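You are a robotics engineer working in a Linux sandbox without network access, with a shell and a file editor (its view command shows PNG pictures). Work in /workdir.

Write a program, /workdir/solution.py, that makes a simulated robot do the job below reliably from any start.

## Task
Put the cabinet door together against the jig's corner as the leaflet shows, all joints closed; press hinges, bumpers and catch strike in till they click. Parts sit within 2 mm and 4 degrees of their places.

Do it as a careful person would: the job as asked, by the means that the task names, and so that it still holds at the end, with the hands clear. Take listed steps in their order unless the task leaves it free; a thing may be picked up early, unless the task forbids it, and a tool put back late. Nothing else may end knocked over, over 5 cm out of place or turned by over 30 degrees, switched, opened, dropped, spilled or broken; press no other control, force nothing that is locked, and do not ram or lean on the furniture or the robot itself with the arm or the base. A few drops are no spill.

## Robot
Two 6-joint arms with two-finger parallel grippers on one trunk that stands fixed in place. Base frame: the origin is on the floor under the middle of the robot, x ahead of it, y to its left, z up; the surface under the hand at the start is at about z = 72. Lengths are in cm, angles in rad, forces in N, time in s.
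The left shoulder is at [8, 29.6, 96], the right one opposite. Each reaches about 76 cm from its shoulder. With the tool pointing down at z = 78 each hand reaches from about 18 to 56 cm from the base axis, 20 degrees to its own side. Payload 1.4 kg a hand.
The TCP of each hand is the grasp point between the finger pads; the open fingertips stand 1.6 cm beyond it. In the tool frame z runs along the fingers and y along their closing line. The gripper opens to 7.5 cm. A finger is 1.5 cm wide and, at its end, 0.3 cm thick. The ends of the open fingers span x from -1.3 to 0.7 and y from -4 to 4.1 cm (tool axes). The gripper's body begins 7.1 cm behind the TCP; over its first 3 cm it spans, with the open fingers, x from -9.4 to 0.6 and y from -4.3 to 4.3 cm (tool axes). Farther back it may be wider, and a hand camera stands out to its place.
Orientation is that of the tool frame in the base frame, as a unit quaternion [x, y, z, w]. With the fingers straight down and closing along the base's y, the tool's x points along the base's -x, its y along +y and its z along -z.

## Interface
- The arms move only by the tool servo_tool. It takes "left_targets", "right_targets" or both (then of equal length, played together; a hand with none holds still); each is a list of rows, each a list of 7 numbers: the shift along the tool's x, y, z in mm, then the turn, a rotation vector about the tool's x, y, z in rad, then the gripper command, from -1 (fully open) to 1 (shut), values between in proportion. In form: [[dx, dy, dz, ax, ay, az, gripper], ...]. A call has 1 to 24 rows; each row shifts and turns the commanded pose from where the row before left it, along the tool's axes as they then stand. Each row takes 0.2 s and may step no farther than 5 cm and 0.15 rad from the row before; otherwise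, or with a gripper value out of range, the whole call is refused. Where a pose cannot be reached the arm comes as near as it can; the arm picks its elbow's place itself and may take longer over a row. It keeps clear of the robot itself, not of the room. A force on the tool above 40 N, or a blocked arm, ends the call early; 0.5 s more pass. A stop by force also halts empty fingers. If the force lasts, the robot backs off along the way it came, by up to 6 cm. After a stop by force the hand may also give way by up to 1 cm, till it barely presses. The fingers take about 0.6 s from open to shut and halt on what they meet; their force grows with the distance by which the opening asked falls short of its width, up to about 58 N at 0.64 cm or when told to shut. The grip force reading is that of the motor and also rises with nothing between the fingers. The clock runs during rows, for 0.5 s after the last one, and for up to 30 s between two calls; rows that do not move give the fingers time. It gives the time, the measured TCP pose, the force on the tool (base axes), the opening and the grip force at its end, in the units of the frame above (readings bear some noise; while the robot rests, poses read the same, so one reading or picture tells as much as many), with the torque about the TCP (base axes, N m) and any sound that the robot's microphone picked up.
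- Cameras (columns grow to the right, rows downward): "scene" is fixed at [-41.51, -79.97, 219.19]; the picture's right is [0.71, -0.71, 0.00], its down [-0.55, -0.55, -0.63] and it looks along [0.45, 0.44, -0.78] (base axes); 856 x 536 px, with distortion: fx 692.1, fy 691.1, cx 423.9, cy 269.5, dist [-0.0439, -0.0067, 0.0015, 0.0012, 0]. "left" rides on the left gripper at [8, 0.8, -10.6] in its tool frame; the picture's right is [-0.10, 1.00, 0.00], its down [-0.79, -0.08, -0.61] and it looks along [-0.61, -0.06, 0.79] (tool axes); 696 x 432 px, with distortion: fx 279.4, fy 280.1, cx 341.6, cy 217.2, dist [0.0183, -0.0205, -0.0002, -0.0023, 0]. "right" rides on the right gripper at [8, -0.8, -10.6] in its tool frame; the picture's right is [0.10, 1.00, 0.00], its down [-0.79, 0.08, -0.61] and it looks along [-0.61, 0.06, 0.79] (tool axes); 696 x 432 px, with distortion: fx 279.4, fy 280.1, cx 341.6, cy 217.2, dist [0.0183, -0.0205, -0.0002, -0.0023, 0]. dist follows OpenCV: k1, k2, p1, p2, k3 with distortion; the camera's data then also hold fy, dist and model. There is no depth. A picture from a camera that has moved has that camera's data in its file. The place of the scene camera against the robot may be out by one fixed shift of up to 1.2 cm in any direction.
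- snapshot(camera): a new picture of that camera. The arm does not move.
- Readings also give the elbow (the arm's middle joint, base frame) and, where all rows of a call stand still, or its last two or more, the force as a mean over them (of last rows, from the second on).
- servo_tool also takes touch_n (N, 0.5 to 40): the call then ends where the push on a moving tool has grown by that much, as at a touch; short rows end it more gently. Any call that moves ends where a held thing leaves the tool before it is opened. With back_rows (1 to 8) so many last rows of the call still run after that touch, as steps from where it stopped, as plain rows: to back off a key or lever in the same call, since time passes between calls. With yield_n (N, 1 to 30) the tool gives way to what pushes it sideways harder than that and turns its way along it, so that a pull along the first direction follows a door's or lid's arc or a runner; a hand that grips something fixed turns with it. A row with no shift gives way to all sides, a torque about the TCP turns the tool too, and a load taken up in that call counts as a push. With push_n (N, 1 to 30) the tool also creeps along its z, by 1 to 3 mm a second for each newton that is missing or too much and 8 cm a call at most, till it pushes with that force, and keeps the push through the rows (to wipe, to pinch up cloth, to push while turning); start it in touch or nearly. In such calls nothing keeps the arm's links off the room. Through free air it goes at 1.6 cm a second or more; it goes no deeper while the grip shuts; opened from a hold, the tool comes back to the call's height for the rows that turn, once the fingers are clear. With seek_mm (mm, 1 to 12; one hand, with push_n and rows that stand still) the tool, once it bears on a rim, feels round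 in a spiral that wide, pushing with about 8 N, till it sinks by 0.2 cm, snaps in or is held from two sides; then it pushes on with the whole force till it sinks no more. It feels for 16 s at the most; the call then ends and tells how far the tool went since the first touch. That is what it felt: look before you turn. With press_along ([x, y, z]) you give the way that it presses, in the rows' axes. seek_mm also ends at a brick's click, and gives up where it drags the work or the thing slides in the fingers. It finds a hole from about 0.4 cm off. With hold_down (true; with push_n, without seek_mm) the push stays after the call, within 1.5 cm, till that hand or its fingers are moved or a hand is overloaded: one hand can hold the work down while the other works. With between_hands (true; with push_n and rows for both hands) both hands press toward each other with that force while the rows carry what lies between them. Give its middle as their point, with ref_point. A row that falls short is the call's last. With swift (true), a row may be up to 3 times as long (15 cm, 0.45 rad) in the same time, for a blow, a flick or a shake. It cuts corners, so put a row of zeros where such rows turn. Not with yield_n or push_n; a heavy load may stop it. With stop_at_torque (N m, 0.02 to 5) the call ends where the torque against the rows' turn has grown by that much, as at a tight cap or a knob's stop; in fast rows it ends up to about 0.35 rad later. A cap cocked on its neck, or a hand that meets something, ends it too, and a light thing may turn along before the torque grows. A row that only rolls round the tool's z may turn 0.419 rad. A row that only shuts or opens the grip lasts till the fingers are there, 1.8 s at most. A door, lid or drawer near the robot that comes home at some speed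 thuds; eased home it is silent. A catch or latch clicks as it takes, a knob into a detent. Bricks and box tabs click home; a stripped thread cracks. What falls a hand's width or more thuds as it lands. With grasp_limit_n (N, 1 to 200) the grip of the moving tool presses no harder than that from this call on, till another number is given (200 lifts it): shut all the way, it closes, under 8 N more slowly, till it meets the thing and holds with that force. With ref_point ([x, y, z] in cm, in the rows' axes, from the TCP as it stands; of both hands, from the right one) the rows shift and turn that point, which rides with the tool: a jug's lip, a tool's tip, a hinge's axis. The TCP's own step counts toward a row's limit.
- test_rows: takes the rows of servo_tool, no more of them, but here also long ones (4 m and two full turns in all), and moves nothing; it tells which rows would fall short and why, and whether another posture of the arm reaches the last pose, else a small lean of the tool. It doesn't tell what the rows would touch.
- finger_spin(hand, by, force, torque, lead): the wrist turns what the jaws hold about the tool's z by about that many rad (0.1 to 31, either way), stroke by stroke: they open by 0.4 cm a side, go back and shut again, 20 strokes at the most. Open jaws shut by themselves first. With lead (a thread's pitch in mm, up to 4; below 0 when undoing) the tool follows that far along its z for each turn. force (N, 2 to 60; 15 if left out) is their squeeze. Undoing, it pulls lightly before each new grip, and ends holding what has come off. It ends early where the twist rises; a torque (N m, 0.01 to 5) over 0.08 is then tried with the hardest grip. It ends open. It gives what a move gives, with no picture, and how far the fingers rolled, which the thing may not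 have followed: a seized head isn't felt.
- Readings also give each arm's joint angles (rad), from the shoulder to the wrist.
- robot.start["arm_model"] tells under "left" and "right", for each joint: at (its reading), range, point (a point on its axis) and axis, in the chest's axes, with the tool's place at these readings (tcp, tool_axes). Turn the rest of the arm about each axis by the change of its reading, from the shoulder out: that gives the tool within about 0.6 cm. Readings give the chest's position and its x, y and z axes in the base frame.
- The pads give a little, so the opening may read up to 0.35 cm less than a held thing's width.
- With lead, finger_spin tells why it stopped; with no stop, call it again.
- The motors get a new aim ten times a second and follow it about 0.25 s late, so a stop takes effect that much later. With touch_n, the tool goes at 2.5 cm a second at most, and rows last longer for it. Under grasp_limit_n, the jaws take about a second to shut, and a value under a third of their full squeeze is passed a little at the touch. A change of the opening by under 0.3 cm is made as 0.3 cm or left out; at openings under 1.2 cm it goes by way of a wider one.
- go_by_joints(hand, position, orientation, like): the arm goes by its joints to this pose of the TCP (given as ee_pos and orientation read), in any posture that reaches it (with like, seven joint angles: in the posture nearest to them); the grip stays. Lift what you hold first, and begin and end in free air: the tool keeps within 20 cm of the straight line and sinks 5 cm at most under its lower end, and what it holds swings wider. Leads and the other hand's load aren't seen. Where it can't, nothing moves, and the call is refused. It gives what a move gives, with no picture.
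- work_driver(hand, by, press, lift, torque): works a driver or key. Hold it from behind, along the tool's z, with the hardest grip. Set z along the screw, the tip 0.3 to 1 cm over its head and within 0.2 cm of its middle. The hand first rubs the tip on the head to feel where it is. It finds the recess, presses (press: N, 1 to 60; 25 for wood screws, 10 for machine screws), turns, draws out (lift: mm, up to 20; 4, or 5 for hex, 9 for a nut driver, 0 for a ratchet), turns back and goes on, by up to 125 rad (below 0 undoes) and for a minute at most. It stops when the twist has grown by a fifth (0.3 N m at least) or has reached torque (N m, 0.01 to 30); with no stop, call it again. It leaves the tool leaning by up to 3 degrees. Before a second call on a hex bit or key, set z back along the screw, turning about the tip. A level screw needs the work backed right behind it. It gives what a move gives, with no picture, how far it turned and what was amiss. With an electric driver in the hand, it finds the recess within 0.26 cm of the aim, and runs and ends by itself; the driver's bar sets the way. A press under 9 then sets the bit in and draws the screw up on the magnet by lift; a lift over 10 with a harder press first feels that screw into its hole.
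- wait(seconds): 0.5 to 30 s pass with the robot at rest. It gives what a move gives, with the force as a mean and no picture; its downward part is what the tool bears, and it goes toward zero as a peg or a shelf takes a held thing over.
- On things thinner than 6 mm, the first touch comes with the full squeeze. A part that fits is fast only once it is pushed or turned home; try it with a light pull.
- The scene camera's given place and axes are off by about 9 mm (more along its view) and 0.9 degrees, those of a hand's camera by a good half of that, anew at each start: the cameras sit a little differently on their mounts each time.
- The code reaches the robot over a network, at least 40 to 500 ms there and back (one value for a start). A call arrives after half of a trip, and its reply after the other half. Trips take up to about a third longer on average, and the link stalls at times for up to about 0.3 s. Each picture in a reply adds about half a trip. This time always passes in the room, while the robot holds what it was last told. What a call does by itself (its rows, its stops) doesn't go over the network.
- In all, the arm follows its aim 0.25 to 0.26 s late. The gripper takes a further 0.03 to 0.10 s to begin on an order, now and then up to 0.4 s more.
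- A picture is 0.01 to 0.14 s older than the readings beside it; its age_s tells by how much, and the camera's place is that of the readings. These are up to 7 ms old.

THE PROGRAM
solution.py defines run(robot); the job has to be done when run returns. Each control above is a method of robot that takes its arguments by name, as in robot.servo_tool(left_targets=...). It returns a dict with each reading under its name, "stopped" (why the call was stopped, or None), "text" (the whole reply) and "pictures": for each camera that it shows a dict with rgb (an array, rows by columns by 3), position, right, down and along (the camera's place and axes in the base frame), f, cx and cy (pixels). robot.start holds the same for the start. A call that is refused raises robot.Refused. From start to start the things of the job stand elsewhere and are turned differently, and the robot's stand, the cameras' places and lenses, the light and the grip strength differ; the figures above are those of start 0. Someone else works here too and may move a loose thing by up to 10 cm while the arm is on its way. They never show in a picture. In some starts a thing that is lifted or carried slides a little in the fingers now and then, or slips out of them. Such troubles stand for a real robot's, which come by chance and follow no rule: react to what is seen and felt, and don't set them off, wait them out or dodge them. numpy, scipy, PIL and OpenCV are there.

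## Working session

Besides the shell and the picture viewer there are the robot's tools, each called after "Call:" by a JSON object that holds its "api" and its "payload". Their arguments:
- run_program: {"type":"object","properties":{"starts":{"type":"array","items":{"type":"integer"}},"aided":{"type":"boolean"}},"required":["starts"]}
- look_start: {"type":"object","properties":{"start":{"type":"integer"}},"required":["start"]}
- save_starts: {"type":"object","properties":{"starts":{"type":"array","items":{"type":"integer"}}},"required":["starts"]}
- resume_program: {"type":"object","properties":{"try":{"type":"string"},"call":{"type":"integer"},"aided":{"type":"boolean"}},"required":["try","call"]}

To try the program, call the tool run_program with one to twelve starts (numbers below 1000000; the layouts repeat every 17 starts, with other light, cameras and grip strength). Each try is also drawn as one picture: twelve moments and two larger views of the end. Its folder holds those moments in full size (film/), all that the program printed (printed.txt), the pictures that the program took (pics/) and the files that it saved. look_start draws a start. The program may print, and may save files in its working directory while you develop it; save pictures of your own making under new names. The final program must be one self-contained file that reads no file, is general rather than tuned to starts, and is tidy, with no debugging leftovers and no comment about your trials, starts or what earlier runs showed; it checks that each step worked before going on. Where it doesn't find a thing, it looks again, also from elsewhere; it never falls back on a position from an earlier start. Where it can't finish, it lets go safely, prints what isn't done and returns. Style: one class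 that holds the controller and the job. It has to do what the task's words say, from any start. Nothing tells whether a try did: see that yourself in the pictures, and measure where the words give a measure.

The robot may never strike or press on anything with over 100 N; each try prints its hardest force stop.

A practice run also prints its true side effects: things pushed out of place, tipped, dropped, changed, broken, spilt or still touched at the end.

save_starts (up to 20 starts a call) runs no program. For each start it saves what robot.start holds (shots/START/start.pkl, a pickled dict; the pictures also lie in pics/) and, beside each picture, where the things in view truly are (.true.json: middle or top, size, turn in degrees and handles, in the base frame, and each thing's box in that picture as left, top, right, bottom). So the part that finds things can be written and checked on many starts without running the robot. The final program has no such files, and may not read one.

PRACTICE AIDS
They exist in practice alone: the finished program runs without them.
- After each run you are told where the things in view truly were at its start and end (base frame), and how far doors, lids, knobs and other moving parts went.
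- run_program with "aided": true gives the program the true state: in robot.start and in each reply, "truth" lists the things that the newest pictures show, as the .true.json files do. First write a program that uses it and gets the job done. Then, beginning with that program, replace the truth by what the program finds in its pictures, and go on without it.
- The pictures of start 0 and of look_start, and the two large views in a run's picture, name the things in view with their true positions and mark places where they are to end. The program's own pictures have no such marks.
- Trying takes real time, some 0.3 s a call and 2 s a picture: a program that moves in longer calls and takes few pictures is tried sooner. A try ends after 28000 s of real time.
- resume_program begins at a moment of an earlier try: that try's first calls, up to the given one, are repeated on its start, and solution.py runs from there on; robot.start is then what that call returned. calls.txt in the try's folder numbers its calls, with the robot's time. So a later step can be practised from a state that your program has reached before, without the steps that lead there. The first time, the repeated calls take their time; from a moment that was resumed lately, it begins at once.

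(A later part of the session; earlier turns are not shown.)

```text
[2683]   fit catch stile 0.26 [-0.06 -0.02 -0.06  0.    0.    0.01] [-20.31 -14.02   0.89]
[2683]  at [ 0.42  0.2  -0.01] way [0.87 0.5  0.  ] turn [-0.4   0.38  0.31]
[2688]  touched -0.12 [-0.2  -0.07  0.02]
[2692]  swept [ 0.02 -0.07 -0.01]
[2695]  swept [ 0.52 -0.07 -0.01]
[2696]   fit catch stile 0.24 [-0.05 -0.07 -0.05  0.    0.    0.01] [-20.3  -14.07   0.9 ]
[2696]  at [ 0.52 -0.07 -0.01] way [0.87 0.5  0.  ] turn [-0.06  0.33  0.29]
Traceback (most recent call last):
  File "/workdir/dev/devrun.py", line 81, in whole
    try: j.run()
         ~~~~~^^
  File "/workdir/dev/door.py", line 1973, in run
    self.fit_hardware()
    ~~~~~~~~~~~~~~~~~^^
  File "/workdir/dev/door.py", line 1949, in fit_hardware
    self.attempt(self.mount, self.choose(kind, stile.pose @ pose([seat])), stile, np.array(seat))
    ~~~~~~~~~~~~^^^^^^^^^^^^^^^^^^^^^^^^^^^^^^^^^^^^^^^^^^^^^^^^^^^^^^^^^^^^^^^^^^^^^^^^^^^^^^^^^
  File "/workdir/dev/door.py", line 1878, in attempt
    return step(thing, *details)
  File "/workdir/dev/door.py", line 1923, in mount
    self.insert(step, stile, seat)
    ~~~~~~~~~~~^^^^^^^^^^^^^^^^^^^
  File "/workdir/dev/door.py", line 1713, in insert
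    self.relax(arm)
    ~~~~~~~~~~^^^^^
  File "/workdir/dev/door.py", line 1583, in relax
    self.move((arm, arm.tool))
    ~~~~~~~~~^^^^^^^^^^^^^^^^^
  File "/workdir/dev/door.py", line 1230, in move
    return self.play(*((arm, reachable_steps(arm.command, path)) for arm, path in moves), **options)
           ~~~~~~~~~^^^^^^^^^^^^^^^^^^^^^^^^^^^^^^^^^^^^^^^^^^^^^^^^^^^^^^^^^^^^^^^^^^^^^^^^^^^^^^^^
  File "/workdir/dev/door.py", line 1181, in play
    self.read(self.robot.servo_tool(**{key: part[first:first + 24] for key, part in rows.items()}, **options))
              ~~~~~~~~~~~~~~~~~~~~~^^^^^^^^^^^^^^^^^^^^^^^^^^^^^^^^^^^^^^^^^^^^^^^^^^^^^^^^^^^^^^^^^^^^^^^^^^
  File "/workdir/dev/devrun.py", line 16, in g
    if time.time()-T0>LIMIT[0]: LIMIT[0]=1e9; raise TimeoutError
                                              ^^^^^^^^^^^^^^^^^^
TimeoutError
CHECKPOINT crash call 1329 t 2698.2








































END cpu 325 wall 6008 home hcrpphhrp

start 37: the program ran to its end; ended at 2426 s after 1100 calls; force stops 0; side effects: none; picture: runs/037_start37/film.png
truly, at the start (base frame, cm): hinge stile middle [52.5, 35.6, 72.9], turned 2.0 degrees; catch stile middle [47.9, 26.5, 72.9], turned 3.0 degrees; door rail middle [43.9, 45.6, 72.9], turned -95.0 degrees; door rail middle [63.2, 44.6, 72.9], turned -104.0 degrees; door plank middle [52.4, -17.3, 73.2], turned -4.0 degrees; door plank middle [47.7, -24.5, 73.2], turned 1.0 degrees; door plank middle [44.1, -31.8, 73.2], turned -1.0 degrees; cup hinge middle [75.8, -37.7, 73.1], turned -41.0 degrees; cup hinge middle [50.2, -40.2, 73.1], turned -87.0 degrees; press-in bumper middle [47.6, -3.1, 73.3], turned 150.0 degrees; press-in bumper middle [59.4, -35.9, 72.7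], turned 161.0 degrees; leg socket middle [42.5, -53.5, 74.0], turned -97.0 degrees; leg socket middle [51.5, -53.5, 74.0], turned -82.0 degrees; leg socket middle [42.5, -62.5, 74.0], turned -85.0 degrees; leg socket middle [51.5, -62.5, 74.0], turned -93.0 degrees; cabinet leg middle [60.2, -44.8, 75.7], turned -90.0 degrees
truly, at the end (base frame, cm): hinge stile middle [58.8, 5.0, 73.5], turned -90.0 degrees; catch stile middle [41.2, 5.0, 73.5], turned -89.0 degrees; door rail middle [49.9, 16.5, 73.5], turned -90.0 degrees; door rail middle [50.1, -6.5, 73.5], turned 90.0 degrees; door plank middle [54.6, 5.1, 73.5], turned 90.0 degrees; door plank middle [45.6, 5.0, 73.5], turned 91.0 degrees; door plank middle [50.1, 5.0, 73.5], turned 90.0 degrees; cup hinge middle [75.8, -37.7, 73.1], turned -41.0 degrees; cup hinge middle [59.2, 10.8, 75.2], turned -90.0 degrees; press-in bumper middle [42.3, -36.4, 72.7], turned 178.0 degrees; catch strike middle [74.0, -23.3, 72.9], turned -67.0 degrees; press-in bumper middle [59.4, -35.9, 72.7], turned 161.0 degrees; leg socket middle [42.5, -53.5, 74.0], turned -97.0 degrees; leg socket middle [42.5, -62.5, 74.0], turned -85.0 degrees; leg socket middle [51.5, -53.5, 74.0], turned -82.0 degrees; leg socket middle [51.5, -62.5, 74.0], turned -93.0 degrees
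nd hinge 0.71 [-0.05 -7.99  3.53] [-0.98  0.02 -0.21]
[2328] find hinge 0.63 [-0.25 -8.39  3.69] [-0.97  0.09 -0.2 ]
[2328] find hinge 0.13 [-13.96  -2.14   3.09] [ 0.07 -0.02  1.  ]
[2328] plan hinge l 24.4 = 4.9+2.2+2.3+15.0 stage [-11.5  20.    0.6] 1.0 z [ 0.68 -0.03 -0.73] [ 0.    0.87 -0.5 ] cam -0.7 0.9 w 1.7 1.9 
[2344]   fit hinge 0.0 [0. 0. 0. 0. 0. 0.] [ 0.02 -8.18  3.21]
[2356] find hinge 0.78 [ 0.05 -8.15  3.32] [-0.97  0.   -0.24]
[2356] find hinge 0.73 [-0.11 -8.    3.46] [-0.98  0.02 -0.18]
[2356] find hinge 0.68 [-0.13 -8.42  3.44] [-0.98  0.08 -0.16]
[2356] find hinge 0.13 [-13.86  -2.12   3.07] [ 0.07 -0.01  1.  ]
[2356] plan hinge l 24.7 = 5.2+2.2+2.3+15.0 stage [-11.5  20.    0.6] 1.0 z [ 0.69 -0.05 -0.72] [ 0.    0.87 -0.5 ] cam -0.7 0.9 w 1.7 1.9 
[2374]   fit hinge 0.0 [0. 0. 0. 0. 0. 0.] [ 0.05 -8.15  3.32]
[2385] find hinge 0.8 [ 0.09 -8.14  3.21] [-0.97 -0.   -0.23]
[2385] find hinge 0.79 [ 0.23 -8.28  2.92] [-0.98  0.02 -0.19]
[2385] find hinge 0.74 [-0.1  -8.14  3.16] [-0.98  0.   -0.22]
[2385] find hinge 0.65 [-0.23 -8.42  3.7 ] [-0.98  0.05 -0.18]
[2385] plan hinge l 24.8 = 5.4+2.2+2.3+15.0 stage [-11.5  20.    0.6] 1.0 z [ 0.68 -0.03 -0.73] [ 0.    0.87 -0.5 ] cam -0.7 0.9 w 1.7 1.9 
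[2400]   fit hinge 0.0 [0. 0. 0. 0. 0. 0.] [ 0.09 -8.14  3.21]
[2412] find hinge 0.79 [ 0.04 -8.18  3.23] [-0.97  0.01 -0.22]
[2412] find hinge 0.76 [-0.01 -8.17  3.05] [-0.98  0.01 -0.18]
[2412] find hinge 0.72 [ 0.26 -8.36  2.87] [-0.97  0.01 -0.23]
[2412] find hinge 0.71 [-0.11 -8.27  3.57] [-0.98  0.02 -0.18]
[2412] FAILED no hand gets the hinge to its place
Not done: no hand gets the hinge to its place.
CHECKPOINT x call 1098 t 2419.7
  cpu 419 rss 292
   hinge stile [ -3.02 -13.97   0.9 ] z [0. 0. 1.] yaw 90
   rail [-11.5   -2.5    0.95] z [0. 0. 1.] yaw 90
   rail [-11.5  -25.5    0.95] z [0. 0. 1.] yaw -90
   plank [ -7.25 -14.     0.92] z [0. 0. 1.] yaw 90
   plank [-11.58 -14.     0.92] z [0. 0. 1.] yaw 90
   plank [-15.9  -14.     0.92] z [0. 0. 1.] yaw 90
   block [  5.67 -44.38   0.15] z [0. 0. 1.] yaw 89
   hinge [ 14.43 -56.45   0.39] z [-0.64 -0.72 -0.26] yaw 139
   bumper [-18.75 -55.12   0.1 ] z [ 0. -1.  0.] yaw -180
   bumper [ -2.23 -54.7   -0.02] z [ 0.94 -0.34  0.  ] yaw -110
   catch strike [ 12.5  -42.1    0.34] z [0. 0. 1.] yaw 81
   catch stile [-20.25 -14.     0.95] z [0. 0. 1.] yaw 90
   hinge [-2.59 -8.14  2.62] z [-0.97  0.01 -0.22] yaw 89








































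END cpu 419 wall 5501 home hrrpppc

start 39: the program ran to its end; ended at 852 s after 471 calls; force stops 0; side effects: none; picture: runs/037_start39/film.png
truly, at the start (base frame, cm): hinge stile middle [34.5, 45.0, 72.9], turned 0.0 degrees; catch stile middle [31.2, 36.0, 72.9], turned 177.0 degrees; door rail middle [31.5, 55.8, 72.9], turned -94.0 degrees; door rail middle [50.1, 54.7, 72.9], turned 79.0 degrees; door plank middle [29.8, -7.5, 73.2], turned 4.0 degrees; door plank middle [31.9, -15.3, 73.2], turned -4.0 degrees; door plank middle [32.9, -24.9, 73.2], turned 2.0 degrees; cup hinge middle [52.6, -30.9, 73.1], turned -86.0 degrees; cup hinge middle [56.7, -16.1, 73.1], turned -161.0 degrees; press-in bumper middle [40.5, 12.1, 73.3], turned -69.0 degrees; catch strike middle [24.3, -34.4, 72.9], turned 96.0 degrees; press-in bumper middle [47.0, -16.0, 72.7], turned 165.0 degrees; cabinet leg middle [45.2, -34.8, 75.7], turned -90.0 degrees; cabinet leg middle [45.2, -41.2, 75.7], turned -90.0 degrees; leg socket middle [36.5, -43.5, 74.0], turned -82.0 degrees; cabinet leg middle [45.2, -47.6, 75.7], turned -90.0 degrees
truly, at the end (base frame, cm): hinge stile middle [44.0, 15.0, 73.5], turned -90.0 degrees; catch stile middle [31.2, 36.0, 72.9], turned 177.0 degrees; door rail middle [35.2, 26.5, 73.5], turned -90.0 degrees; door rail middle [50.1, 54.7, 72.9], turned 79.0 degrees; door plank middle [39.8, 15.1, 73.5], turned -90.0 degrees; door plank middle [35.2, 15.1, 73.5], turned 90.0 degrees; door plank middle [33.1, -25.1, 73.0], turned 0.0 degrees; cup hinge middle [52.6, -30.9, 73.1], turned -86.0 degrees; cup hinge middle [56.7, -16.1, 73.1], turned -161.0 degrees; press-in bumper middle [25.0, 51.2, 72.7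], turned -90.0 degrees; catch strike middle [24.3, -34.4, 72.9], turned 96.0 degrees; press-in bumper middle [47.0, -16.0, 72.7], turned 165.0 degrees; leg socket middle [27.5, -52.5, 74.0], turned -85.0 degrees; leg socket middle [27.5, -43.5, 74.0], turned -97.0 degrees; leg socket middle [36.5, -52.5, 74.0], turned -93.0 degrees; leg socket middle [36.5, -43.5, 74.0], turned -82.0 degrees
 short -0.01 [ 0.16 -0.23  0.14]
[772]   anchor 0.79 [-0.07 -0.13 -0.03  0.17 -0.18  0.16]
[772]   fit plank 0.56 [-0.03  0.    0.    0.    0.   -0.  ] [-11.61 -13.79   0.92]
[772] SEATED plank [-0.03  0.21  0.    0.    0.   -0.77]
CHECKPOINT b4 call 430 t 773.7
  cpu 114 rss 300
[774] FAILED no hand gets at the plank
[794] find plank 0.96 [-13.83 -53.66   0.79] [ 0.01 -0.34  0.94]
[794] find plank 0.84 [-18.36 -53.79   0.81] [ 0.01 -0.35  0.94]
[794] find plank 0.63 [ -9.   -53.52   0.75] [ 0.02 -0.34  0.94]
[794] find plank 0.48 [ -4.71 -53.34   0.56] [ 0.05 -0.33  0.94]
[794]  fingertips 1 [ 0.25  0.07 -0.97] 4.0023837584729645
[806]  dragged [ 1.39 -0.57  0.  ] [ 1.05 -1.03 -0.43 -0.02  0.02 -0.  ]
[821] find plank 0.96 [-13.57 -53.96   0.65] [ 0.01 -0.37  0.93]
[821] find plank 0.65 [ -9.14 -53.97   0.59] [ 0.01 -0.37  0.93]
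[821] find plank 0.61 [-18.09 -53.96   0.69] [ 0.01 -0.36  0.93]
[821] find plank 0.53 [ -4.75 -53.96   0.57] [ 0.01 -0.37  0.93]
[821] FAILED no hand gets at the plank
[831] find plank 0.96 [-13.56 -53.94   0.6 ] [ 0.01 -0.36  0.93]
[831] find plank 0.68 [-17.91 -53.94   0.53] [ 0.01 -0.36  0.93]
[831] find plank 0.62 [ -9.19 -53.93   0.47] [-0.   -0.34  0.94]
[831] find plank 0.44 [ -4.66 -53.91   0.58] [-0.04 -0.33  0.94]
[831] FAILED no hand gets at the plank
[840] find plank 0.95 [-13.57 -53.93   0.67] [ 0.01 -0.36  0.93]
[840] find plank 0.66 [-17.99 -53.93   0.69] [ 0.   -0.36  0.93]
[840] find plank 0.61 [ -8.95 -53.92   0.54] [ 0.01 -0.34  0.94]
[840] find plank 0.45 [ -4.86 -53.91   0.67] [-0.04 -0.33  0.94]
[840] FAILED no hand gets at the plank
Not done: no hand gets at the plank.
CHECKPOINT x call 468 t 842.3
  cpu 123 rss 300
   hinge stile [ -2.75 -14.     0.95] z [0. 0. 1.] yaw 90
   catch stile [-15.51   7.05   0.35] z [0. 0. 1.] yaw -3
   rail [-11.5   -2.5    0.95] z [0. 0. 1.] yaw 90
   rail [ 3.14 25.35  0.35] z [0. 0. 1.] yaw -102
   plank [-11.58 -14.     0.92] z [0. 0. 1.] yaw 90
   plank [ -7.25 -14.     0.92] z [0. 0. 1.] yaw 90
   block [  5.95 -44.28   0.15] z [0. 0. 1.] yaw 90
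   hinge [  9.89 -44.98   0.92] z [-0.32  0.91 -0.27] yaw 19
   hinge [  5.87 -59.65   1.04] z [-0.98 -0.07 -0.16] yaw 94
   bumper [  0.29 -44.82   0.04] z [ 0.98 -0.22  0.  ] yaw -103
   catch strike [-22.73 -63.31   0.42] z [0. 0. 1.] yaw 85
   bumper [-21.88  22.29   0.1 ] z [-1.  0.  0.] yaw 90
   plank [-13.57 -53.93   0.67] z [ 0.01 -0.36  0.93] yaw 0








































END cpu 124 wall 2014 home hrpp

start 42: the program ran to its end; ended at 106 s after 67 calls; force stops 0; side effects: none; picture: runs/037_start42/film.png
truly, at the start (base frame, cm): hinge stile middle [42.2, 44.6, 72.9], turned 0.0 degrees; catch stile middle [36.5, 36.5, 72.9], turned -176.0 degrees; door rail middle [34.2, 54.7, 72.9], turned -93.0 degrees; door rail middle [50.2, 53.4, 72.9], turned -99.0 degrees; door plank middle [35.4, -7.4, 73.2], turned 7.0 degrees; door plank middle [36.2, -15.8, 73.2], turned 2.0 degrees; door plank middle [33.9, -24.5, 73.2], turned 1.0 degrees; cup hinge middle [28.9, -33.0, 73.1], turned 158.0 degrees; cup hinge middle [62.9, -22.5, 73.7], turned -109.0 degrees; press-in bumper middle [50.3, -17.3, 72.7], turned -133.0 degrees; catch strike middle [43.3, 12.2, 73.5], turned 123.0 degrees; press-in bumper middle [64.2, -12.2, 72.7], turned 43.0 degrees; leg socket middle [41.5, -43.5, 74.0], turned -82.0 degrees; leg socket middle [32.5, -43.5, 74.0], turned -97.0 degrees; cabinet leg middle [50.2, -41.2, 75.7], turned -90.0 degrees; cabinet leg middle [50.2, -47.6, 75.7], turned -90.0 degrees
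truly, at the end (base frame, cm): hinge stile middle [42.2, 44.6, 72.9], turned 0.0 degrees; catch stile middle [36.5, 36.5, 72.9], turned -176.0 degrees; door rail middle [34.2, 54.7, 72.9], turned -93.0 degrees; door rail middle [50.2, 53.4, 72.9], turned -99.0 degrees; door plank middle [35.4, -7.4, 73.2], turned 7.0 degrees; door plank middle [36.2, -15.8, 73.2], turned 2.0 degrees; door plank middle [33.9, -24.5, 73.2], turned 1.0 degrees; cup hinge middle [28.9, -33.0, 73.1], turned 158.0 degrees; cup hinge middle [62.9, -22.5, 73.7], turned -109.0 degrees; press-in bumper middle [50.3, -17.3, 72.7], turned -133.0 degrees; catch strike middle [43.3, 12.2, 73.5], turned 123.0 degrees; press-in bumper middle [64.2, -12.2, 72.7], turned 43.0 degrees; cabinet leg middle [50.2, -34.8, 75.7], turned -90.0 degrees; door leaflet middle [63.2, 16.8, 85.3], turned -89.0 degrees; cabinet leg middle [50.2, -41.2, 75.7], turned -90.0 degrees; leg socket middle [41.5, -43.5, 74.0], turned -82.0 degrees
Traceback (most recent call last):
  File "/workdir/dev/devrun.py", line 81, in whole
    try: j.run()
         ~~~~~^^
  File "/workdir/dev/door.py", line 1967, in run
    self.calibrate()
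    ~~~~~~~~~~~~~~^^
  File "/workdir/dev/door.py", line 1286, in calibrate
    arm.prior, arm.information = calibration(own, arm.state[18:24], 73)
                                 ~~~~~~~~~~~^^^^^^^^^^^^^^^^^^^^^^^^^^^
  File "/workdir/dev/door.py", line 581, in calibration
    owners, directions, pairs = matched_features(views, level)
                                ~~~~~~~~~~~~~~~~^^^^^^^^^^^^^^
  File "/workdir/dev/door.py", line 521, in matched_features
    return owners, np.concatenate([ray for _, ray, _ in found]), np.concatenate(pairs)
                                                                 ~~~~~~~~~~~~~~^^^^^^^
ValueError: need at least one array to concatenate
CHECKPOINT crash call 67 t 106.0








































END cpu 18 wall 260 home

start 43: the program ran to its end; ended at 2311 s after 966 calls; force stops 0; side effects: none; picture: runs/037_start43/film.png
truly, at the start (base frame, cm): hinge stile middle [40.8, 43.7, 72.9], turned 1.0 degrees; catch stile middle [37.7, 35.6, 72.9], turned -2.0 degrees; door rail middle [33.8, 55.5, 72.9], turned -98.0 degrees; door rail middle [64.4, 51.9, 72.9], turned -78.0 degrees; door plank middle [34.4, -7.0, 73.2], turned -2.0 degrees; door plank middle [37.7, -14.6, 73.2], turned 3.0 degrees; door plank middle [36.4, -21.6, 73.2], turned -3.0 degrees; cup hinge middle [39.7, -31.4, 73.1], turned 96.0 degrees; cup hinge middle [62.6, -27.7, 73.1], turned -107.0 degrees; press-in bumper middle [47.7, 17.8, 73.3], turned -167.0 degrees; catch strike middle [67.3, -20.1, 72.9], turned -62.0 degrees; press-in bumper middle [68.1, -15.2, 72.7], turned -122.0 degrees; door leaflet middle [63.4, 17.5, 85.3], turned -90.0 degrees
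truly, at the end (base frame, cm): hinge stile middle [49.0, 15.0, 73.5], turned -90.0 degrees; catch stile middle [31.5, 15.0, 73.5], turned -90.0 degrees; door rail middle [40.2, 26.5, 73.5], turned -90.0 degrees; door rail middle [40.2, 3.6, 73.5], turned 90.0 degrees; door plank middle [44.8, 15.1, 73.5], turned -90.0 degrees; door plank middle [35.9, 15.1, 73.5], turned 90.0 degrees; door plank middle [40.4, 15.1, 73.5], turned 90.0 degrees; cup hinge middle [39.7, -31.4, 73.1], turned 96.0 degrees; cup hinge middle [62.6, -27.7, 73.1], turned -107.0 degrees; press-in bumper middle [45.3, 48.9, 72.7], turned -149.0 degrees; catch strike middle [67.3, -20.1, 72.9], turned -62.0 degrees; press-in bumper middle [68.1, -15.2, 72.7], turned -122.0 degrees; leg socket middle [32.5, -52.5, 74.0], turned -85.0 degrees; leg socket middle [32.5, -43.5, 74.0], turned -97.0 degrees; leg socket middle [41.5, -52.5, 74.0], turned -93.0 degrees; leg socket middle [41.5, -43.5, 74.0], turned -82.0 degrees
.42 -64.71   0.58] [0.06 0.01 1.  ]
[2189] find hinge 0.35 [ 14.49 -57.44   1.82] [-0.91  0.29 -0.3 ]
[2189] plan hinge r 42.5 = 5.6+2.3+1.2+33.4 stage [ -1.5 -55.    0.6] 1.0 z [ 0.67 -0.23 -0.71] [ 0.43 -0.75 -0.5 ] cam -0.7 0.9 w 1.7 1.9 
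[2210]   fit hinge 0.0 [-0.71 -0.07  0.07 -0.04  0.05 -0.01] [ 12.86 -57.25   1.44]
[2223] find hinge 1.02 [ 13.56 -57.17   1.32] [-0.92  0.3  -0.24]
[2223] find hinge 0.94 [ 13.5  -57.13   1.44] [-0.94  0.27 -0.21]
[2223] find hinge 0.49 [ -2.36 -64.7    0.54] [0.04 0.03 1.  ]
[2223] find hinge 0.34 [ 14.55 -57.47   1.7 ] [-0.92  0.3  -0.27]
[2223] plan hinge r 42.2 = 5.4+2.3+1.2+33.4 stage [ -1.5 -55.    0.6] 1.0 z [ 0.66 -0.23 -0.72] [ 0.43 -0.75 -0.5 ] cam -0.7 0.9 w 1.7 1.9 
[2243]   fit hinge 0.0 [-0.66 -0.11 -0.02  0.02  0.04  0.  ] [ 12.9  -57.28   1.3 ]
[2256] find hinge 0.99 [ 13.59 -57.19   1.33] [-0.92  0.3  -0.26]
[2256] find hinge 0.9 [ 13.53 -57.1    1.31] [-0.95  0.25 -0.19]
[2256] find hinge 0.5 [ -2.31 -64.68   0.91] [0.07 0.01 1.  ]
[2256] find hinge 0.35 [ 14.46 -57.5    1.81] [-0.9  0.3 -0.3]
[2256] plan hinge r 42.6 = 5.3+1.8+2.2+33.4 stage [ -1.5 -55.    0.6] 1.0 z [ 0.67 -0.23 -0.71] [ 0.43 -0.75 -0.5 ] cam -0.7 0.9 w 1.7 1.9 
[2277]   fit hinge 0.0 [-0.74 -0.05  0.12 -0.05  0.06 -0.  ] [ 12.84 -57.24   1.45]
[2290] find hinge 1.0 [ 13.63 -57.21   1.24] [-0.92  0.3  -0.25]
[2290] find hinge 0.94 [ 13.55 -57.14   1.4 ] [-0.94  0.27 -0.21]
[2290] find hinge 0.51 [ -2.34 -64.69   0.51] [0.02 0.03 1.  ]
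[2290] find hinge 0.34 [ 14.44 -57.66   1.76] [-0.9   0.32 -0.31]
[2290] FAILED no hand gets the hinge to its place
Not done: no hand gets the hinge to its place.
CHECKPOINT x call 963 t 2297.2
  cpu 468 rss 311
   hinge stile [ -2.75 -14.     0.95] z [0. 0. 1.] yaw 90
   catch stile [-20.25 -14.     0.95] z [0. 0. 1.] yaw 90
   rail [-11.5   -2.5    0.95] z [0. 0. 1.] yaw 90
   plank [-11.58 -14.     0.92] z [0. 0. 1.] yaw 90
   plank [-15.9  -14.     0.92] z [0. 0. 1.] yaw 90
   plank [ -7.25 -14.     0.92] z [0. 0. 1.] yaw 90
   block [  5.87 -44.33   0.15] z [0. 0. 1.] yaw 89
   rail [-11.5  -25.5    0.95] z [0. 0. 1.] yaw -90
   hinge [-12.11 -60.26   0.74] z [ 0.95  0.07 -0.3 ] yaw -86
   bumper [-6.34 20.22  0.1 ] z [-0.5   0.87  0.  ] yaw 30
   bumper [ 16.4  -44.09   0.07] z [0.63 0.78 0.  ] yaw -39
   catch strike [ 15.72 -48.95   0.38] z [0. 0. 1.] yaw 92
   hinge [ 11.14 -56.4    0.56] z [-0.92  0.3  -0.25] yaw 72








































END cpu 470 wall 5317 home hcrpppr

start 45: the program ran to its end; ended at 1018 s after 512 calls; force stops 1, the hardest at 40 N; side effects: none; picture: runs/037_start45/film.png
truly, at the start (base frame, cm): hinge stile middle [39.7, 49.9, 72.9], turned 0.0 degrees; catch stile middle [33.3, 42.4, 72.9], turned 1.0 degrees; door rail middle [27.5, 59.2, 72.9], turned -91.0 degrees; door rail middle [51.5, 60.2, 72.9], turned -79.0 degrees; door plank middle [31.0, -0.7, 73.2], turned 0.0 degrees; door plank middle [29.7, -8.0, 73.2], turned 7.0 degrees; door plank middle [29.7, -21.0, 72.9], turned 6.0 degrees; cup hinge middle [52.5, -19.4, 73.1], turned 109.0 degrees; cup hinge middle [62.9, -12.1, 73.1], turned 101.0 degrees; press-in bumper middle [45.7, 20.8, 73.3], turned -127.0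 degrees; catch strike middle [41.1, 26.4, 73.5], turned -163.0 degrees; press-in bumper middle [61.8, -19.8, 72.7], turned -53.0 degrees; door leaflet middle [58.4, 22.5, 85.3], turned -90.0 degrees; cabinet leg middle [45.2, -29.8, 75.7], turned -90.0 degrees
truly, at the end (base frame, cm): hinge stile middle [44.0, 20.0, 73.6], turned -90.0 degrees; catch stile middle [33.3, 42.4, 72.9], turned 1.0 degrees; door rail middle [27.5, 59.2, 72.9], turned -91.0 degrees; door rail middle [35.2, 31.5, 73.5], turned -90.0 degrees; door plank middle [39.8, 20.1, 73.5], turned -90.0 degrees; door plank middle [35.3, 20.1, 73.5], turned -89.0 degrees; door plank middle [29.7, -21.0, 72.9], turned 6.0 degrees; cup hinge middle [52.5, -19.4, 73.1], turned 109.0 degrees; cup hinge middle [62.9, -12.1, 73.1], turned 101.0 degrees; press-in bumper middle [30.0, -13.2, 72.7], turned -13.0 degrees; catch strike middle [45.5, -1.1, 72.9], turned -29.0 degrees; press-in bumper middle [61.8, -19.8, 72.7], turned -53.0 degrees; leg socket middle [27.5, -47.5, 74.0], turned -85.0 degrees; leg socket middle [36.5, -47.5, 74.0], turned -93.0 degrees; leg socket middle [27.5, -38.5, 74.0], turned -97.0 degrees; leg socket middle [36.5, -38.5, 74.0], turned -82.0 degrees
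  0.05  0.11  0.   -0.   -0.  ]
[926]   anchor 0.93 [ 0.01  0.07 -0.06  0.23 -0.12 -0.22]
[926]   fit plank 0.93 [ 0.14 -0.07  0.    0.    0.    0.  ] [-13.1  -14.07   0.92]
[926]  push plank [1. 0. 0.] left cost 3.3 tool [ 0.25  0.07 -0.97] [-0.26  0.97 -0.  ] aside 0 travel 1.52
[946]   anchor 0.77 [ 0.01 -0.07 -0.04 -0.15  0.05 -0.04]
[948]   short 0.06 [ 0.18 -0.04  0.14]
[949]   short -0.01 [0.19 0.   0.13]
[954]   anchor 0.87 [-0.05 -0.03 -0.05  0.03 -0.28  0.2 ]
[954]   fit plank 0.84 [-0.01  0.    0.    0.    0.    0.01] [-11.59 -14.07   0.92]
[954] SEATED plank [-0.01 -0.07  0.    0.    0.    0.69]
CHECKPOINT b4 call 485 t 955.9
  cpu 146 rss 410
[956] FAILED no hand gets at the plank
[988] find plank 0.96 [-16.82 -54.97   0.24] [ 0.01 -0.22  0.98]
[988] find plank 0.82 [-21.22 -55.45   0.17] [ 0.01 -0.23  0.97]
[988] find plank 0.64 [-12.63 -54.52   0.3 ] [ 0.01 -0.22  0.97]
[988] find plank 0.54 [ -8.33 -54.05   0.36] [ 0.01 -0.22  0.98]
[988] FAILED no hand gets at the plank
[997] find plank 0.97 [-17.03 -55.     0.3 ] [ 0.01 -0.2   0.98]
[997] find plank 0.79 [-21.17 -55.45   0.24] [ 0.   -0.2   0.98]
[997] find plank 0.63 [-12.1  -54.46   0.4 ] [ 0.01 -0.2   0.98]
[997] find plank 0.5 [ -8.18 -54.05   0.38] [ 0.02 -0.2   0.98]
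[997] FAILED no hand gets at the plank
[1006] find plank 0.94 [-17.03 -55.     0.31] [ 0.01 -0.2   0.98]
[1006] find plank 0.87 [-20.75 -55.4    0.28] [ 0.01 -0.2   0.98]
[1006] find plank 0.79 [-25.87 -55.94   0.21] [ 0.01 -0.2   0.98]
[1006] find plank 0.71 [-12.26 -54.48   0.34] [ 0.01 -0.19  0.98]
[1006] FAILED no hand gets at the plank
Not done: no hand gets at the plank.
CHECKPOINT x call 509 t 1007.4
  cpu 152 rss 410
   hinge stile [ -2.75 -14.     0.95] z [0. 0. 1.] yaw 90
   catch stile [-13.42   8.4    0.35] z [0. 0. 1.] yaw -179
   rail [-19.18  25.17   0.35] z [0. 0. 1.] yaw 89
   rail [-11.5   -2.5    0.95] z [0. 0. 1.] yaw 90
   plank [ -7.25 -14.     0.92] z [0. 0. 1.] yaw 90
   plank [-11.58 -14.     0.92] z [0. 0. 1.] yaw 90
   block [  5.93 -44.45   0.15] z [0. 0. 1.] yaw 89
   hinge [  5.78 -53.26   0.7 ] z [ 0.9   0.33 -0.29] yaw -70
   hinge [ 16.01 -46.07   0.88] z [ 0.94  0.21 -0.28] yaw -78
   bumper [ 15.11 -53.62   0.02] z [-0.49  0.87  0.  ] yaw 29
   catch strike [ -1.35 -35.17   0.3 ] z [0. 0. 1.] yaw -60
   bumper [-16.52 -47.31   0.1 ] z [0. 1. 0.] yaw -0
   plank [-17.03 -55.     0.31] z [ 0.01 -0.2   0.98] yaw -174








































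END cpu 153 wall 2450 home hrpp

start 50: the program ran to its end; ended at 1819 s after 892 calls; force stops 6, the hardest at 42 N; side effects: pd hinge1 is still touched; picture: runs/037_start50/film.png
truly, at the start (base frame, cm): hinge stile middle [38.4, 41.8, 72.9], turned 0.0 degrees; catch stile middle [38.2, 31.4, 72.9], turned -3.0 degrees; door rail middle [30.7, 49.9, 72.9], turned -101.0 degrees; door rail middle [61.8, 45.6, 72.9], turned -118.0 degrees; door plank middle [34.9, -12.4, 73.2], turned -6.0 degrees; door plank middle [35.1, -21.1, 73.2], turned 0.0 degrees; door plank middle [32.7, -30.2, 73.1], turned -3.0 degrees; cup hinge middle [67.4, -15.3, 73.1], turned -12.0 degrees; cup hinge middle [51.0, -30.5, 73.1], turned 121.0 degrees; press-in bumper middle [34.3, -36.7, 72.7], turned -22.0 degrees; catch strike middle [44.2, -1.6, 73.5], turned -160.0 degrees; press-in bumper middle [48.9, -18.5, 72.7], turned -41.0 degrees; door leaflet middle [63.4, 12.5, 85.3], turned -90.0 degrees; cabinet leg middle [50.2, -39.8, 75.7], turned -90.0 degrees; leg socket middle [32.5, -48.5, 74.0], turned -97.0 degrees
truly, at the end (base frame, cm): hinge stile middle [48.9, 9.7, 73.5], turned -90.0 degrees; catch stile middle [31.4, 10.0, 73.5], turned -90.0 degrees; door rail middle [40.1, 21.5, 73.5], turned -90.0 degrees; door rail middle [40.2, -1.4, 73.5], turned 90.0 degrees; door plank middle [35.8, 10.1, 73.5], turned 90.0 degrees; door plank middle [40.2, 10.1, 73.5], turned 90.0 degrees; door plank middle [44.7, 10.0, 73.5], turned 90.0 degrees; cup hinge middle [64.1, -15.5, 76.6], turned -12.0 degrees; cup hinge middle [49.4, 17.7, 77.3], turned -90.0 degrees; press-in bumper middle [34.3, -36.7, 72.7], turned -22.0 degrees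; catch strike middle [40.4, 49.0, 72.9], turned 81.0 degrees; press-in bumper middle [49.0, -18.4, 72.7], turned 46.0 degrees; cabinet leg middle [50.2, -39.8, 75.7], turned -90.0 degrees; door leaflet middle [63.9, 13.0, 85.3], turned -89.0 degrees; cabinet leg middle [50.2, -46.2, 75.7], turned -90.0 degrees; cabinet leg middle [50.2, -52.6, 75.7], turned -90.0 degrees
place @ arm.grasp, 3))
    ~~~~~~~~~~~^^^^^^^^^^^^^^^^^^^^^^^^^^^^^^^^^^^^^^^^^^^^
  File "/workdir/dev/door.py", line 1413, in travel
    self.go(arm, goal)
    ~~~~~~~^^^^^^^^^^^
  File "/workdir/dev/door.py", line 1419, in go
    raise RuntimeError(f"the {arm.hand} hand was {self.reply['stopped']}")
RuntimeError: the right hand was None

During handling of the above exception, another exception occurred:

Traceback (most recent call last):
  File "/workdir/dev/door.py", line 1973, in run
    self.fit_hardware()
    ~~~~~~~~~~~~~~~~~^^
  File "/workdir/dev/door.py", line 1949, in fit_hardware
    self.attempt(self.mount, self.choose(kind, stile.pose @ pose([seat])), stile, np.array(seat))
    ~~~~~~~~~~~~^^^^^^^^^^^^^^^^^^^^^^^^^^^^^^^^^^^^^^^^^^^^^^^^^^^^^^^^^^^^^^^^^^^^^^^^^^^^^^^^^
  File "/workdir/dev/door.py", line 1883, in attempt
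    self.let_go()
    ~~~~~~~~~~~^^
  File "/workdir/dev/door.py", line 1867, in let_go
    self.put(arm, arm.origin)
    ~~~~~~~~^^^^^^^^^^^^^^^^^
  File "/workdir/dev/door.py", line 1643, in put
    self.travel(arm, self.hover(arm, place @ arm.grasp, 3))
    ~~~~~~~~~~~^^^^^^^^^^^^^^^^^^^^^^^^^^^^^^^^^^^^^^^^^^^^
  File "/workdir/dev/door.py", line 1413, in travel
    self.go(arm, goal)
    ~~~~~~~^^^^^^^^^^^
  File "/workdir/dev/door.py", line 1419, in go
    raise RuntimeError(f"the {arm.hand} hand was {self.reply['stopped']}")
RuntimeError: the right hand was stopped (right hand): the force on the tool passed its limit at 40 N (the readings are from after the stop); the commanded pose is now the measured one

During handling of the above exception, another exception occurred:

Traceback (most recent call last):
  File "/workdir/dev/devrun.py", line 81, in whole
    try: j.run()
         ~~~~~^^
  File "/workdir/dev/door.py", line 1978, in run
    self.let_go()
    ~~~~~~~~~~~^^
  File "/workdir/dev/door.py", line 1867, in let_go
    self.put(arm, arm.origin)
    ~~~~~~~~^^^^^^^^^^^^^^^^^
  File "/workdir/dev/door.py", line 1643, in put
    self.travel(arm, self.hover(arm, place @ arm.grasp, 3))
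    ~~~~~~~~~~~^^^^^^^^^^^^^^^^^^^^^^^^^^^^^^^^^^^^^^^^^^^^
  File "/workdir/dev/door.py", line 1413, in travel
    self.go(arm, goal)
    ~~~~~~~^^^^^^^^^^^
  File "/workdir/dev/door.py", line 1419, in go
    raise RuntimeError(f"the {arm.hand} hand was {self.reply['stopped']}")
RuntimeError: the right hand was None
CHECKPOINT crash call 892 t 1818.6








































END cpu 230 wall 4646 home hcrrppph
```

```bash
cd /workdir; cat dev/src/00_head.py dev/src/15_parts.py
```

```text
"""Puts the plank door together in its jig and presses its hardware in.

Lengths are in cm. A pose is a 4 x 4 matrix in the base frame; most functions also take stacks of them.
The arms' readings are a few degrees off, so the job begins by calibrating both arms and their cameras
from pictures. Every part is then found in pictures, carried, pushed home and measured again.
"""
import itertools
from types import SimpleNamespace

import cv2
import numpy as np
from scipy import linalg, ndimage, optimize, sparse
from scipy.sparse.csgraph import connected_components
from scipy.spatial import ConvexHull
from scipy.spatial.transform import Rotation

X, Y, Z = np.eye(3)


# ---------------------------------------------------------------- poses

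def pose(shift=(0, 0, 0), turn=(0, 0, 0)):
    """The pose with this position and rotation vector."""
    shift, turn = np.broadcast_arrays(np.asarray(shift, float), np.asarray(turn, float))
    frame = np.zeros(shift.shape[:-1] + (4, 4))
    frame[..., :3, :3] = Rotation.from_rotvec(np.array(turn).reshape(-1, 3)).as_matrix().reshape(shift.shape + (3,))
    frame[..., :3, 3] = shift
    frame[..., 3, 3] = 1
    return frame


def turned(axis, degrees):
    return pose(turn=np.multiply.outer(np.radians(degrees), axis))


def inv(frame):
    back = np.zeros_like(frame)
    back[..., :3, :3] = np.swapaxes(frame[..., :3, :3], -1, -2)
    back[..., :3, 3:] = -back[..., :3, :3] @ frame[..., :3, 3:]
    back[..., 3, 3] = 1
    return back


def apply(frame, points):
    return np.asarray(points) @ np.swapaxes(frame[..., :3, :3], -1, -2) + frame[..., None, :3, 3]


def rotvec(frame):
    return Rotation.from_matrix(frame[..., :3, :3].reshape(-1, 3, 3)).as_rotvec().reshape(frame.shape[:-2] + (3,))


def nudged(frame, twist):
    """The pose shifted and turned about its own origin, both in base axes."""
    moved = pose(turn=twist[..., 3:]) @ frame
    moved[..., :3, 3] = frame[..., :3, 3] + twist[..., :3]
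    return moved


def twist_between(start, end):
    return np.concatenate([end[..., :3, 3] - start[..., :3, 3], rotvec(end @ inv(start))], -1)


def carried(start, end):
    """The matrix that turns a twist about one point into the same twist about another."""
    return np.block([[np.eye(3), np.cross(end - start, np.eye(3))], [np.zeros((3, 3)), np.eye(3)]])


def length(vectors):
    return np.linalg.norm(vectors, axis=-1)


def unit(vectors):
    return vectors / np.maximum(length(vectors), 1e-9)[..., None]


def grid(*axes):
    """All combinations of the given coordinates, one to a row."""
    return np.stack(np.meshgrid(*axes, indexing="ij"), -1).reshape(-1, len(axes)).astype(float)


# ---------------------------------------------------------------- the parts
# The jig's frame is the world: its origin is the inner corner on the plate, x runs to the far fence, y to the left one.

BENCH = -0.6
TABLE, WOOD, WHITE, PLATE, METAL, RUBBER = range(6)


def box(x, y, z, bevel=0.0):
    cuts = (1 - np.eye(3)) * bevel if bevel else np.zeros((1, 3))
    return np.concatenate([grid(*([low + cut, high - cut] for (low, high), cut in zip((x, y, z), row))) for row in cuts])


def lathe(profile, x=0.0, y=0.0, sides=16):
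    """Points round an upright axis; the profile lists radii and heights."""
    angles = np.arange(sides) * 2 * np.pi / sides
    return np.array([[x + r * np.cos(angle), y - r * np.sin(angle), z] for r, z in profile for angle in angles])


def rim(corners, closed=True, spacing=0.45, trim=0.25):
    """Points and directions along a polygon's sides. Seen from above, the light face lies to their left."""
    corners, rows = np.asarray(corners, float), []
    for start, end in zip(corners[:None if closed else -1], np.roll(corners, -1, 0)):
        span = length(end - start)
        places = np.linspace(trim, span - trim, int(span / spacing) + 1) if span > 3 * trim else [span / 2]
        rows += [[start + (end - start) * place / span, (end - start) / span] for place in places]
    return np.array(rows)


def top_rim(piece):
    (x0, y0, _), (x1, y1, z) = piece.min(0), piece.max(0)
    return rim([[x0, y0, z], [x1, y0, z], [x1, y1, z], [x0, y1, z]])


def shape(name, colour, pieces, rests=(0,), rims=None, turns=(0,), **more):
    """A kind of thing: convex pieces, the tilts about its y at which it rests, and the turns that leave it the same."""
    points = np.concatenate(pieces)
    rests = np.array([pose(-apply(tilt, points)[:, 2].min() * Z) @ tilt for tilt in turned(Y, rests)])
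    faces = [np.unique(ConvexHull(piece).equations.round(5), axis=0) for piece in pieces]
    return SimpleNamespace(name=name, colour=colour, pieces=pieces, faces=faces, points=points, rests=rests, rims=rims,
                           middle=(points.min(0) + points.max(0)) / 2, turns=turned(Z, turns), **more)


def board(name, colour, size, holes=(), groove=None, tongues=()):
    """A flat part with holes (x, y, radius) in its top. Its marks are spots that look darker than those beside them."""
    half = np.array(size) / 2
    body = box(*np.column_stack([-half, half]))
    rims = [top_rim(body)] + [rim(lathe([(r, half[2])], x, y, 24 if r > 1 else 8)) for x, y, r in holes]
    marks = [[[x, y, half[2]], (r + 0.5) * X, Z] for x, y, r in holes]
    if groove is not None:
        along = np.cross(groove, Z) * half
        marks += [[groove * half + along * part + 0.1 * Z, 0.58 * Z, groove] for part in (-0.7, -0.35, 0, 0.35, 0.7)]
    return shape(name, colour, [body, *tongues], rims=np.concatenate(rims), turns=(0,) if marks else (0, 180), half=half,
                 marks=np.array(marks))


HINGE_STILE = board("hinge stile", WOOD, (5.5, 28, 1.9), groove=-X,
                    holes=[hole for y in (-8, 8) for hole in ((0.5, y, 1.75), (-0.45, y - 2.35, 0.4), (-0.45, y + 2.35, 0.4))])
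CATCH_STILE = board("catch stile", WOOD, (5.5, 28, 1.9), groove=X, holes=[(-1, y, 0.41) for y in (-11.5, 0, 11.5)])
RAIL = board("rail", WOOD, (12, 5, 1.9), groove=-Y, tongues=[box((-6.7, 6.7), (-1.75, 2.5), (-0.3, 0.3))])
PLANK = board("plank", WHITE, (4.4, 19.4, 0.6))
BLOCK = board("block", WOOD, (2.5, 13, 1.5))
HINGE = shape("hinge", METAL, rests=(0, -105), pieces=[
    lathe([(1.53, -1.2), (1.73, -0.95), (1.73, 0)]), lathe([(1.88, 0), (1.88, 0.1)]), box((-1.9, 0.3), (-3.1, 3.1), (0, 0.1)),
    *(lathe([(0.28, -1), (0.39, -0.8), (0.39, 0)], -0.95, y, 8) for y in (-2.35, 2.35)),
    box((0.27, 0.95), (-0.64, 0.64), (0, 2)), box((-0.1, 1.3), (-0.85, 0.85), (1.5, 6.6), 0.12)])
BUMPER = shape("bumper", RUBBER, rests=(-90, 0, 180), turns=np.arange(-90, 90, 15), pieces=[
    lathe([(0.7, 0), (0.7, 0.85), (0.5, 1.1)]), lathe([(0.3, -0.9), (0.4, -0.75), (0.4, 0)])])
STRIKE = shape("catch strike", METAL, rests=(0, -90, 180), turns=np.arange(-90, 90, 15), pieces=[
    lathe([(0.9, 0), (0.9, 0.93), (0.84, 1)]), lathe([(0.32, -0.8), (0.4, -0.68), (0.4, 0)])])
STRIPS = [box((-16.72, -6.3), (y - 0.6, y + 0.6), (0, 0.62)) for y in (-9, -19)]
FENCES = [box((0, 1.5), (-30.5, 1.5), (0, 1.2)), box((-26.5, 0), (0, 1.5), (0, 1.2))]
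JIG = shape("jig", PLATE, [box((-26.5, 1.5), (-30.5, 1.5), (BENCH, 0)), *STRIPS, *FENCES], rims=np.concatenate(
    [*map(top_rim, STRIPS), rim([[-0.5, -30.5, 0], [-26.5, -30.5, 0], [-26.5, -0.5, 0]], False),
     rim([[0.07, -0.5, 0], [0.07, -29.5, 0]], False)]))
LEAN = np.array([0.47, 0, 0.883])
LEAFLET = shape("leaflet", WHITE, [np.concatenate([grid(np.linspace(-21.3, 21.3, 9), np.linspace(0, 30, 7), [-0.3]) @ [Y, LEAN, X],
                                                   grid([5, 10, 15, 19], [-21.3, 21.3], [0, 0.3])])],
                rims=rim([21 * Y + 14 * LEAN, 21 * Y, -21 * Y, -21 * Y + 14 * LEAN], False))
BOARDS = HINGE_STILE, CATCH_STILE, RAIL, RAIL, PLANK, PLANK, PLANK
HARDWARE = HINGE, HINGE, BUMPER, BUMPER, STRIKE
LOOK_ALIKE = {WOOD: [WOOD], WHITE: [WHITE], METAL: [WHITE, METAL, RUBBER], RUBBER: [METAL, RUBBER]}


# The boards in the leaflet's order: each one's place, where it may be let go from there, and the pushes that take it home.
# The grooves are deeper than the planks need, so a push of no force is stopped by sight; each plank moves the last one on.
DOOR = [(HINGE_STILE, pose([-2.75, -14, 0.95]), grid([-4.75, -6.75, -8.75], [-0.6], [0.62]), [(Y, 5), (X, 5), (Y, 5)]),
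        (RAIL, pose([-11.5, -2.5, 0.95]), [[-1.2, -1, 0]], [(Y, 5), (X, 5)]),
        (PLANK, pose([-7.25, -14, 0.92]), [[-1.75, -1.3, 0]], [(Y, 3), (X, 0)]),
        (PLANK, pose([-11.58, -14, 0.92]), [[-1.45, -1.3, 0]], [(Y, 3), (X, 0)]),
        (PLANK, pose([-15.9, -14, 0.92]), [[-0.3, -2.9, 0]], [(X, 0), (Y, 3), (X, 0)]),
        (RAIL, pose([-11.5, -25.5, 0.95], np.pi * Z), [[-1.2, -1.7, 0]], [(X, 4), (Y, 0), (X, 5)]),
        (CATCH_STILE, pose([-20.25, -14, 0.95]), [[-1.55, -0.5, 0]], [(Y, 5), (X, 5)])]
# The hardware in the leaflet's order: the stile that takes it, and the mouth of its hole there.
SEATS = [(HINGE, HINGE_STILE, [0.5, 8, 0.95]), (HINGE, HINGE_STILE, [0.5, -8, 0.95]), (STRIKE, CATCH_STILE, [-1, 0, 0.95]),
         (BUMPER, CATCH_STILE, [-1, 11.5, 0.95]), (BUMPER, CATCH_STILE, [-1, -11.5, 0.95])]


def thing_at(kind, frame):
    return SimpleNamespace(kind=kind, pose=frame, riders=[], home=False)


def top_of(thing):
    return apply(thing.pose, thing.kind.points)[:, 2].max()


def near_jig(points, margin):
    """Whether any of these points is over the jig's plate or within a margin of it."""
    return (np.abs(points[..., :2] - JIG.middle[:2]) < np.ptp(JIG.points, axis=0)[:2] / 2 + margin).all(-1).any(-1)


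def shift_to(thing, frame):
    """Gives a thing a new pose; the hardware that sits in it goes along."""
    for rider in thing.riders:
        rider.pose = frame @ inv(thing.pose) @ rider.pose
    thing.pose = frame
```

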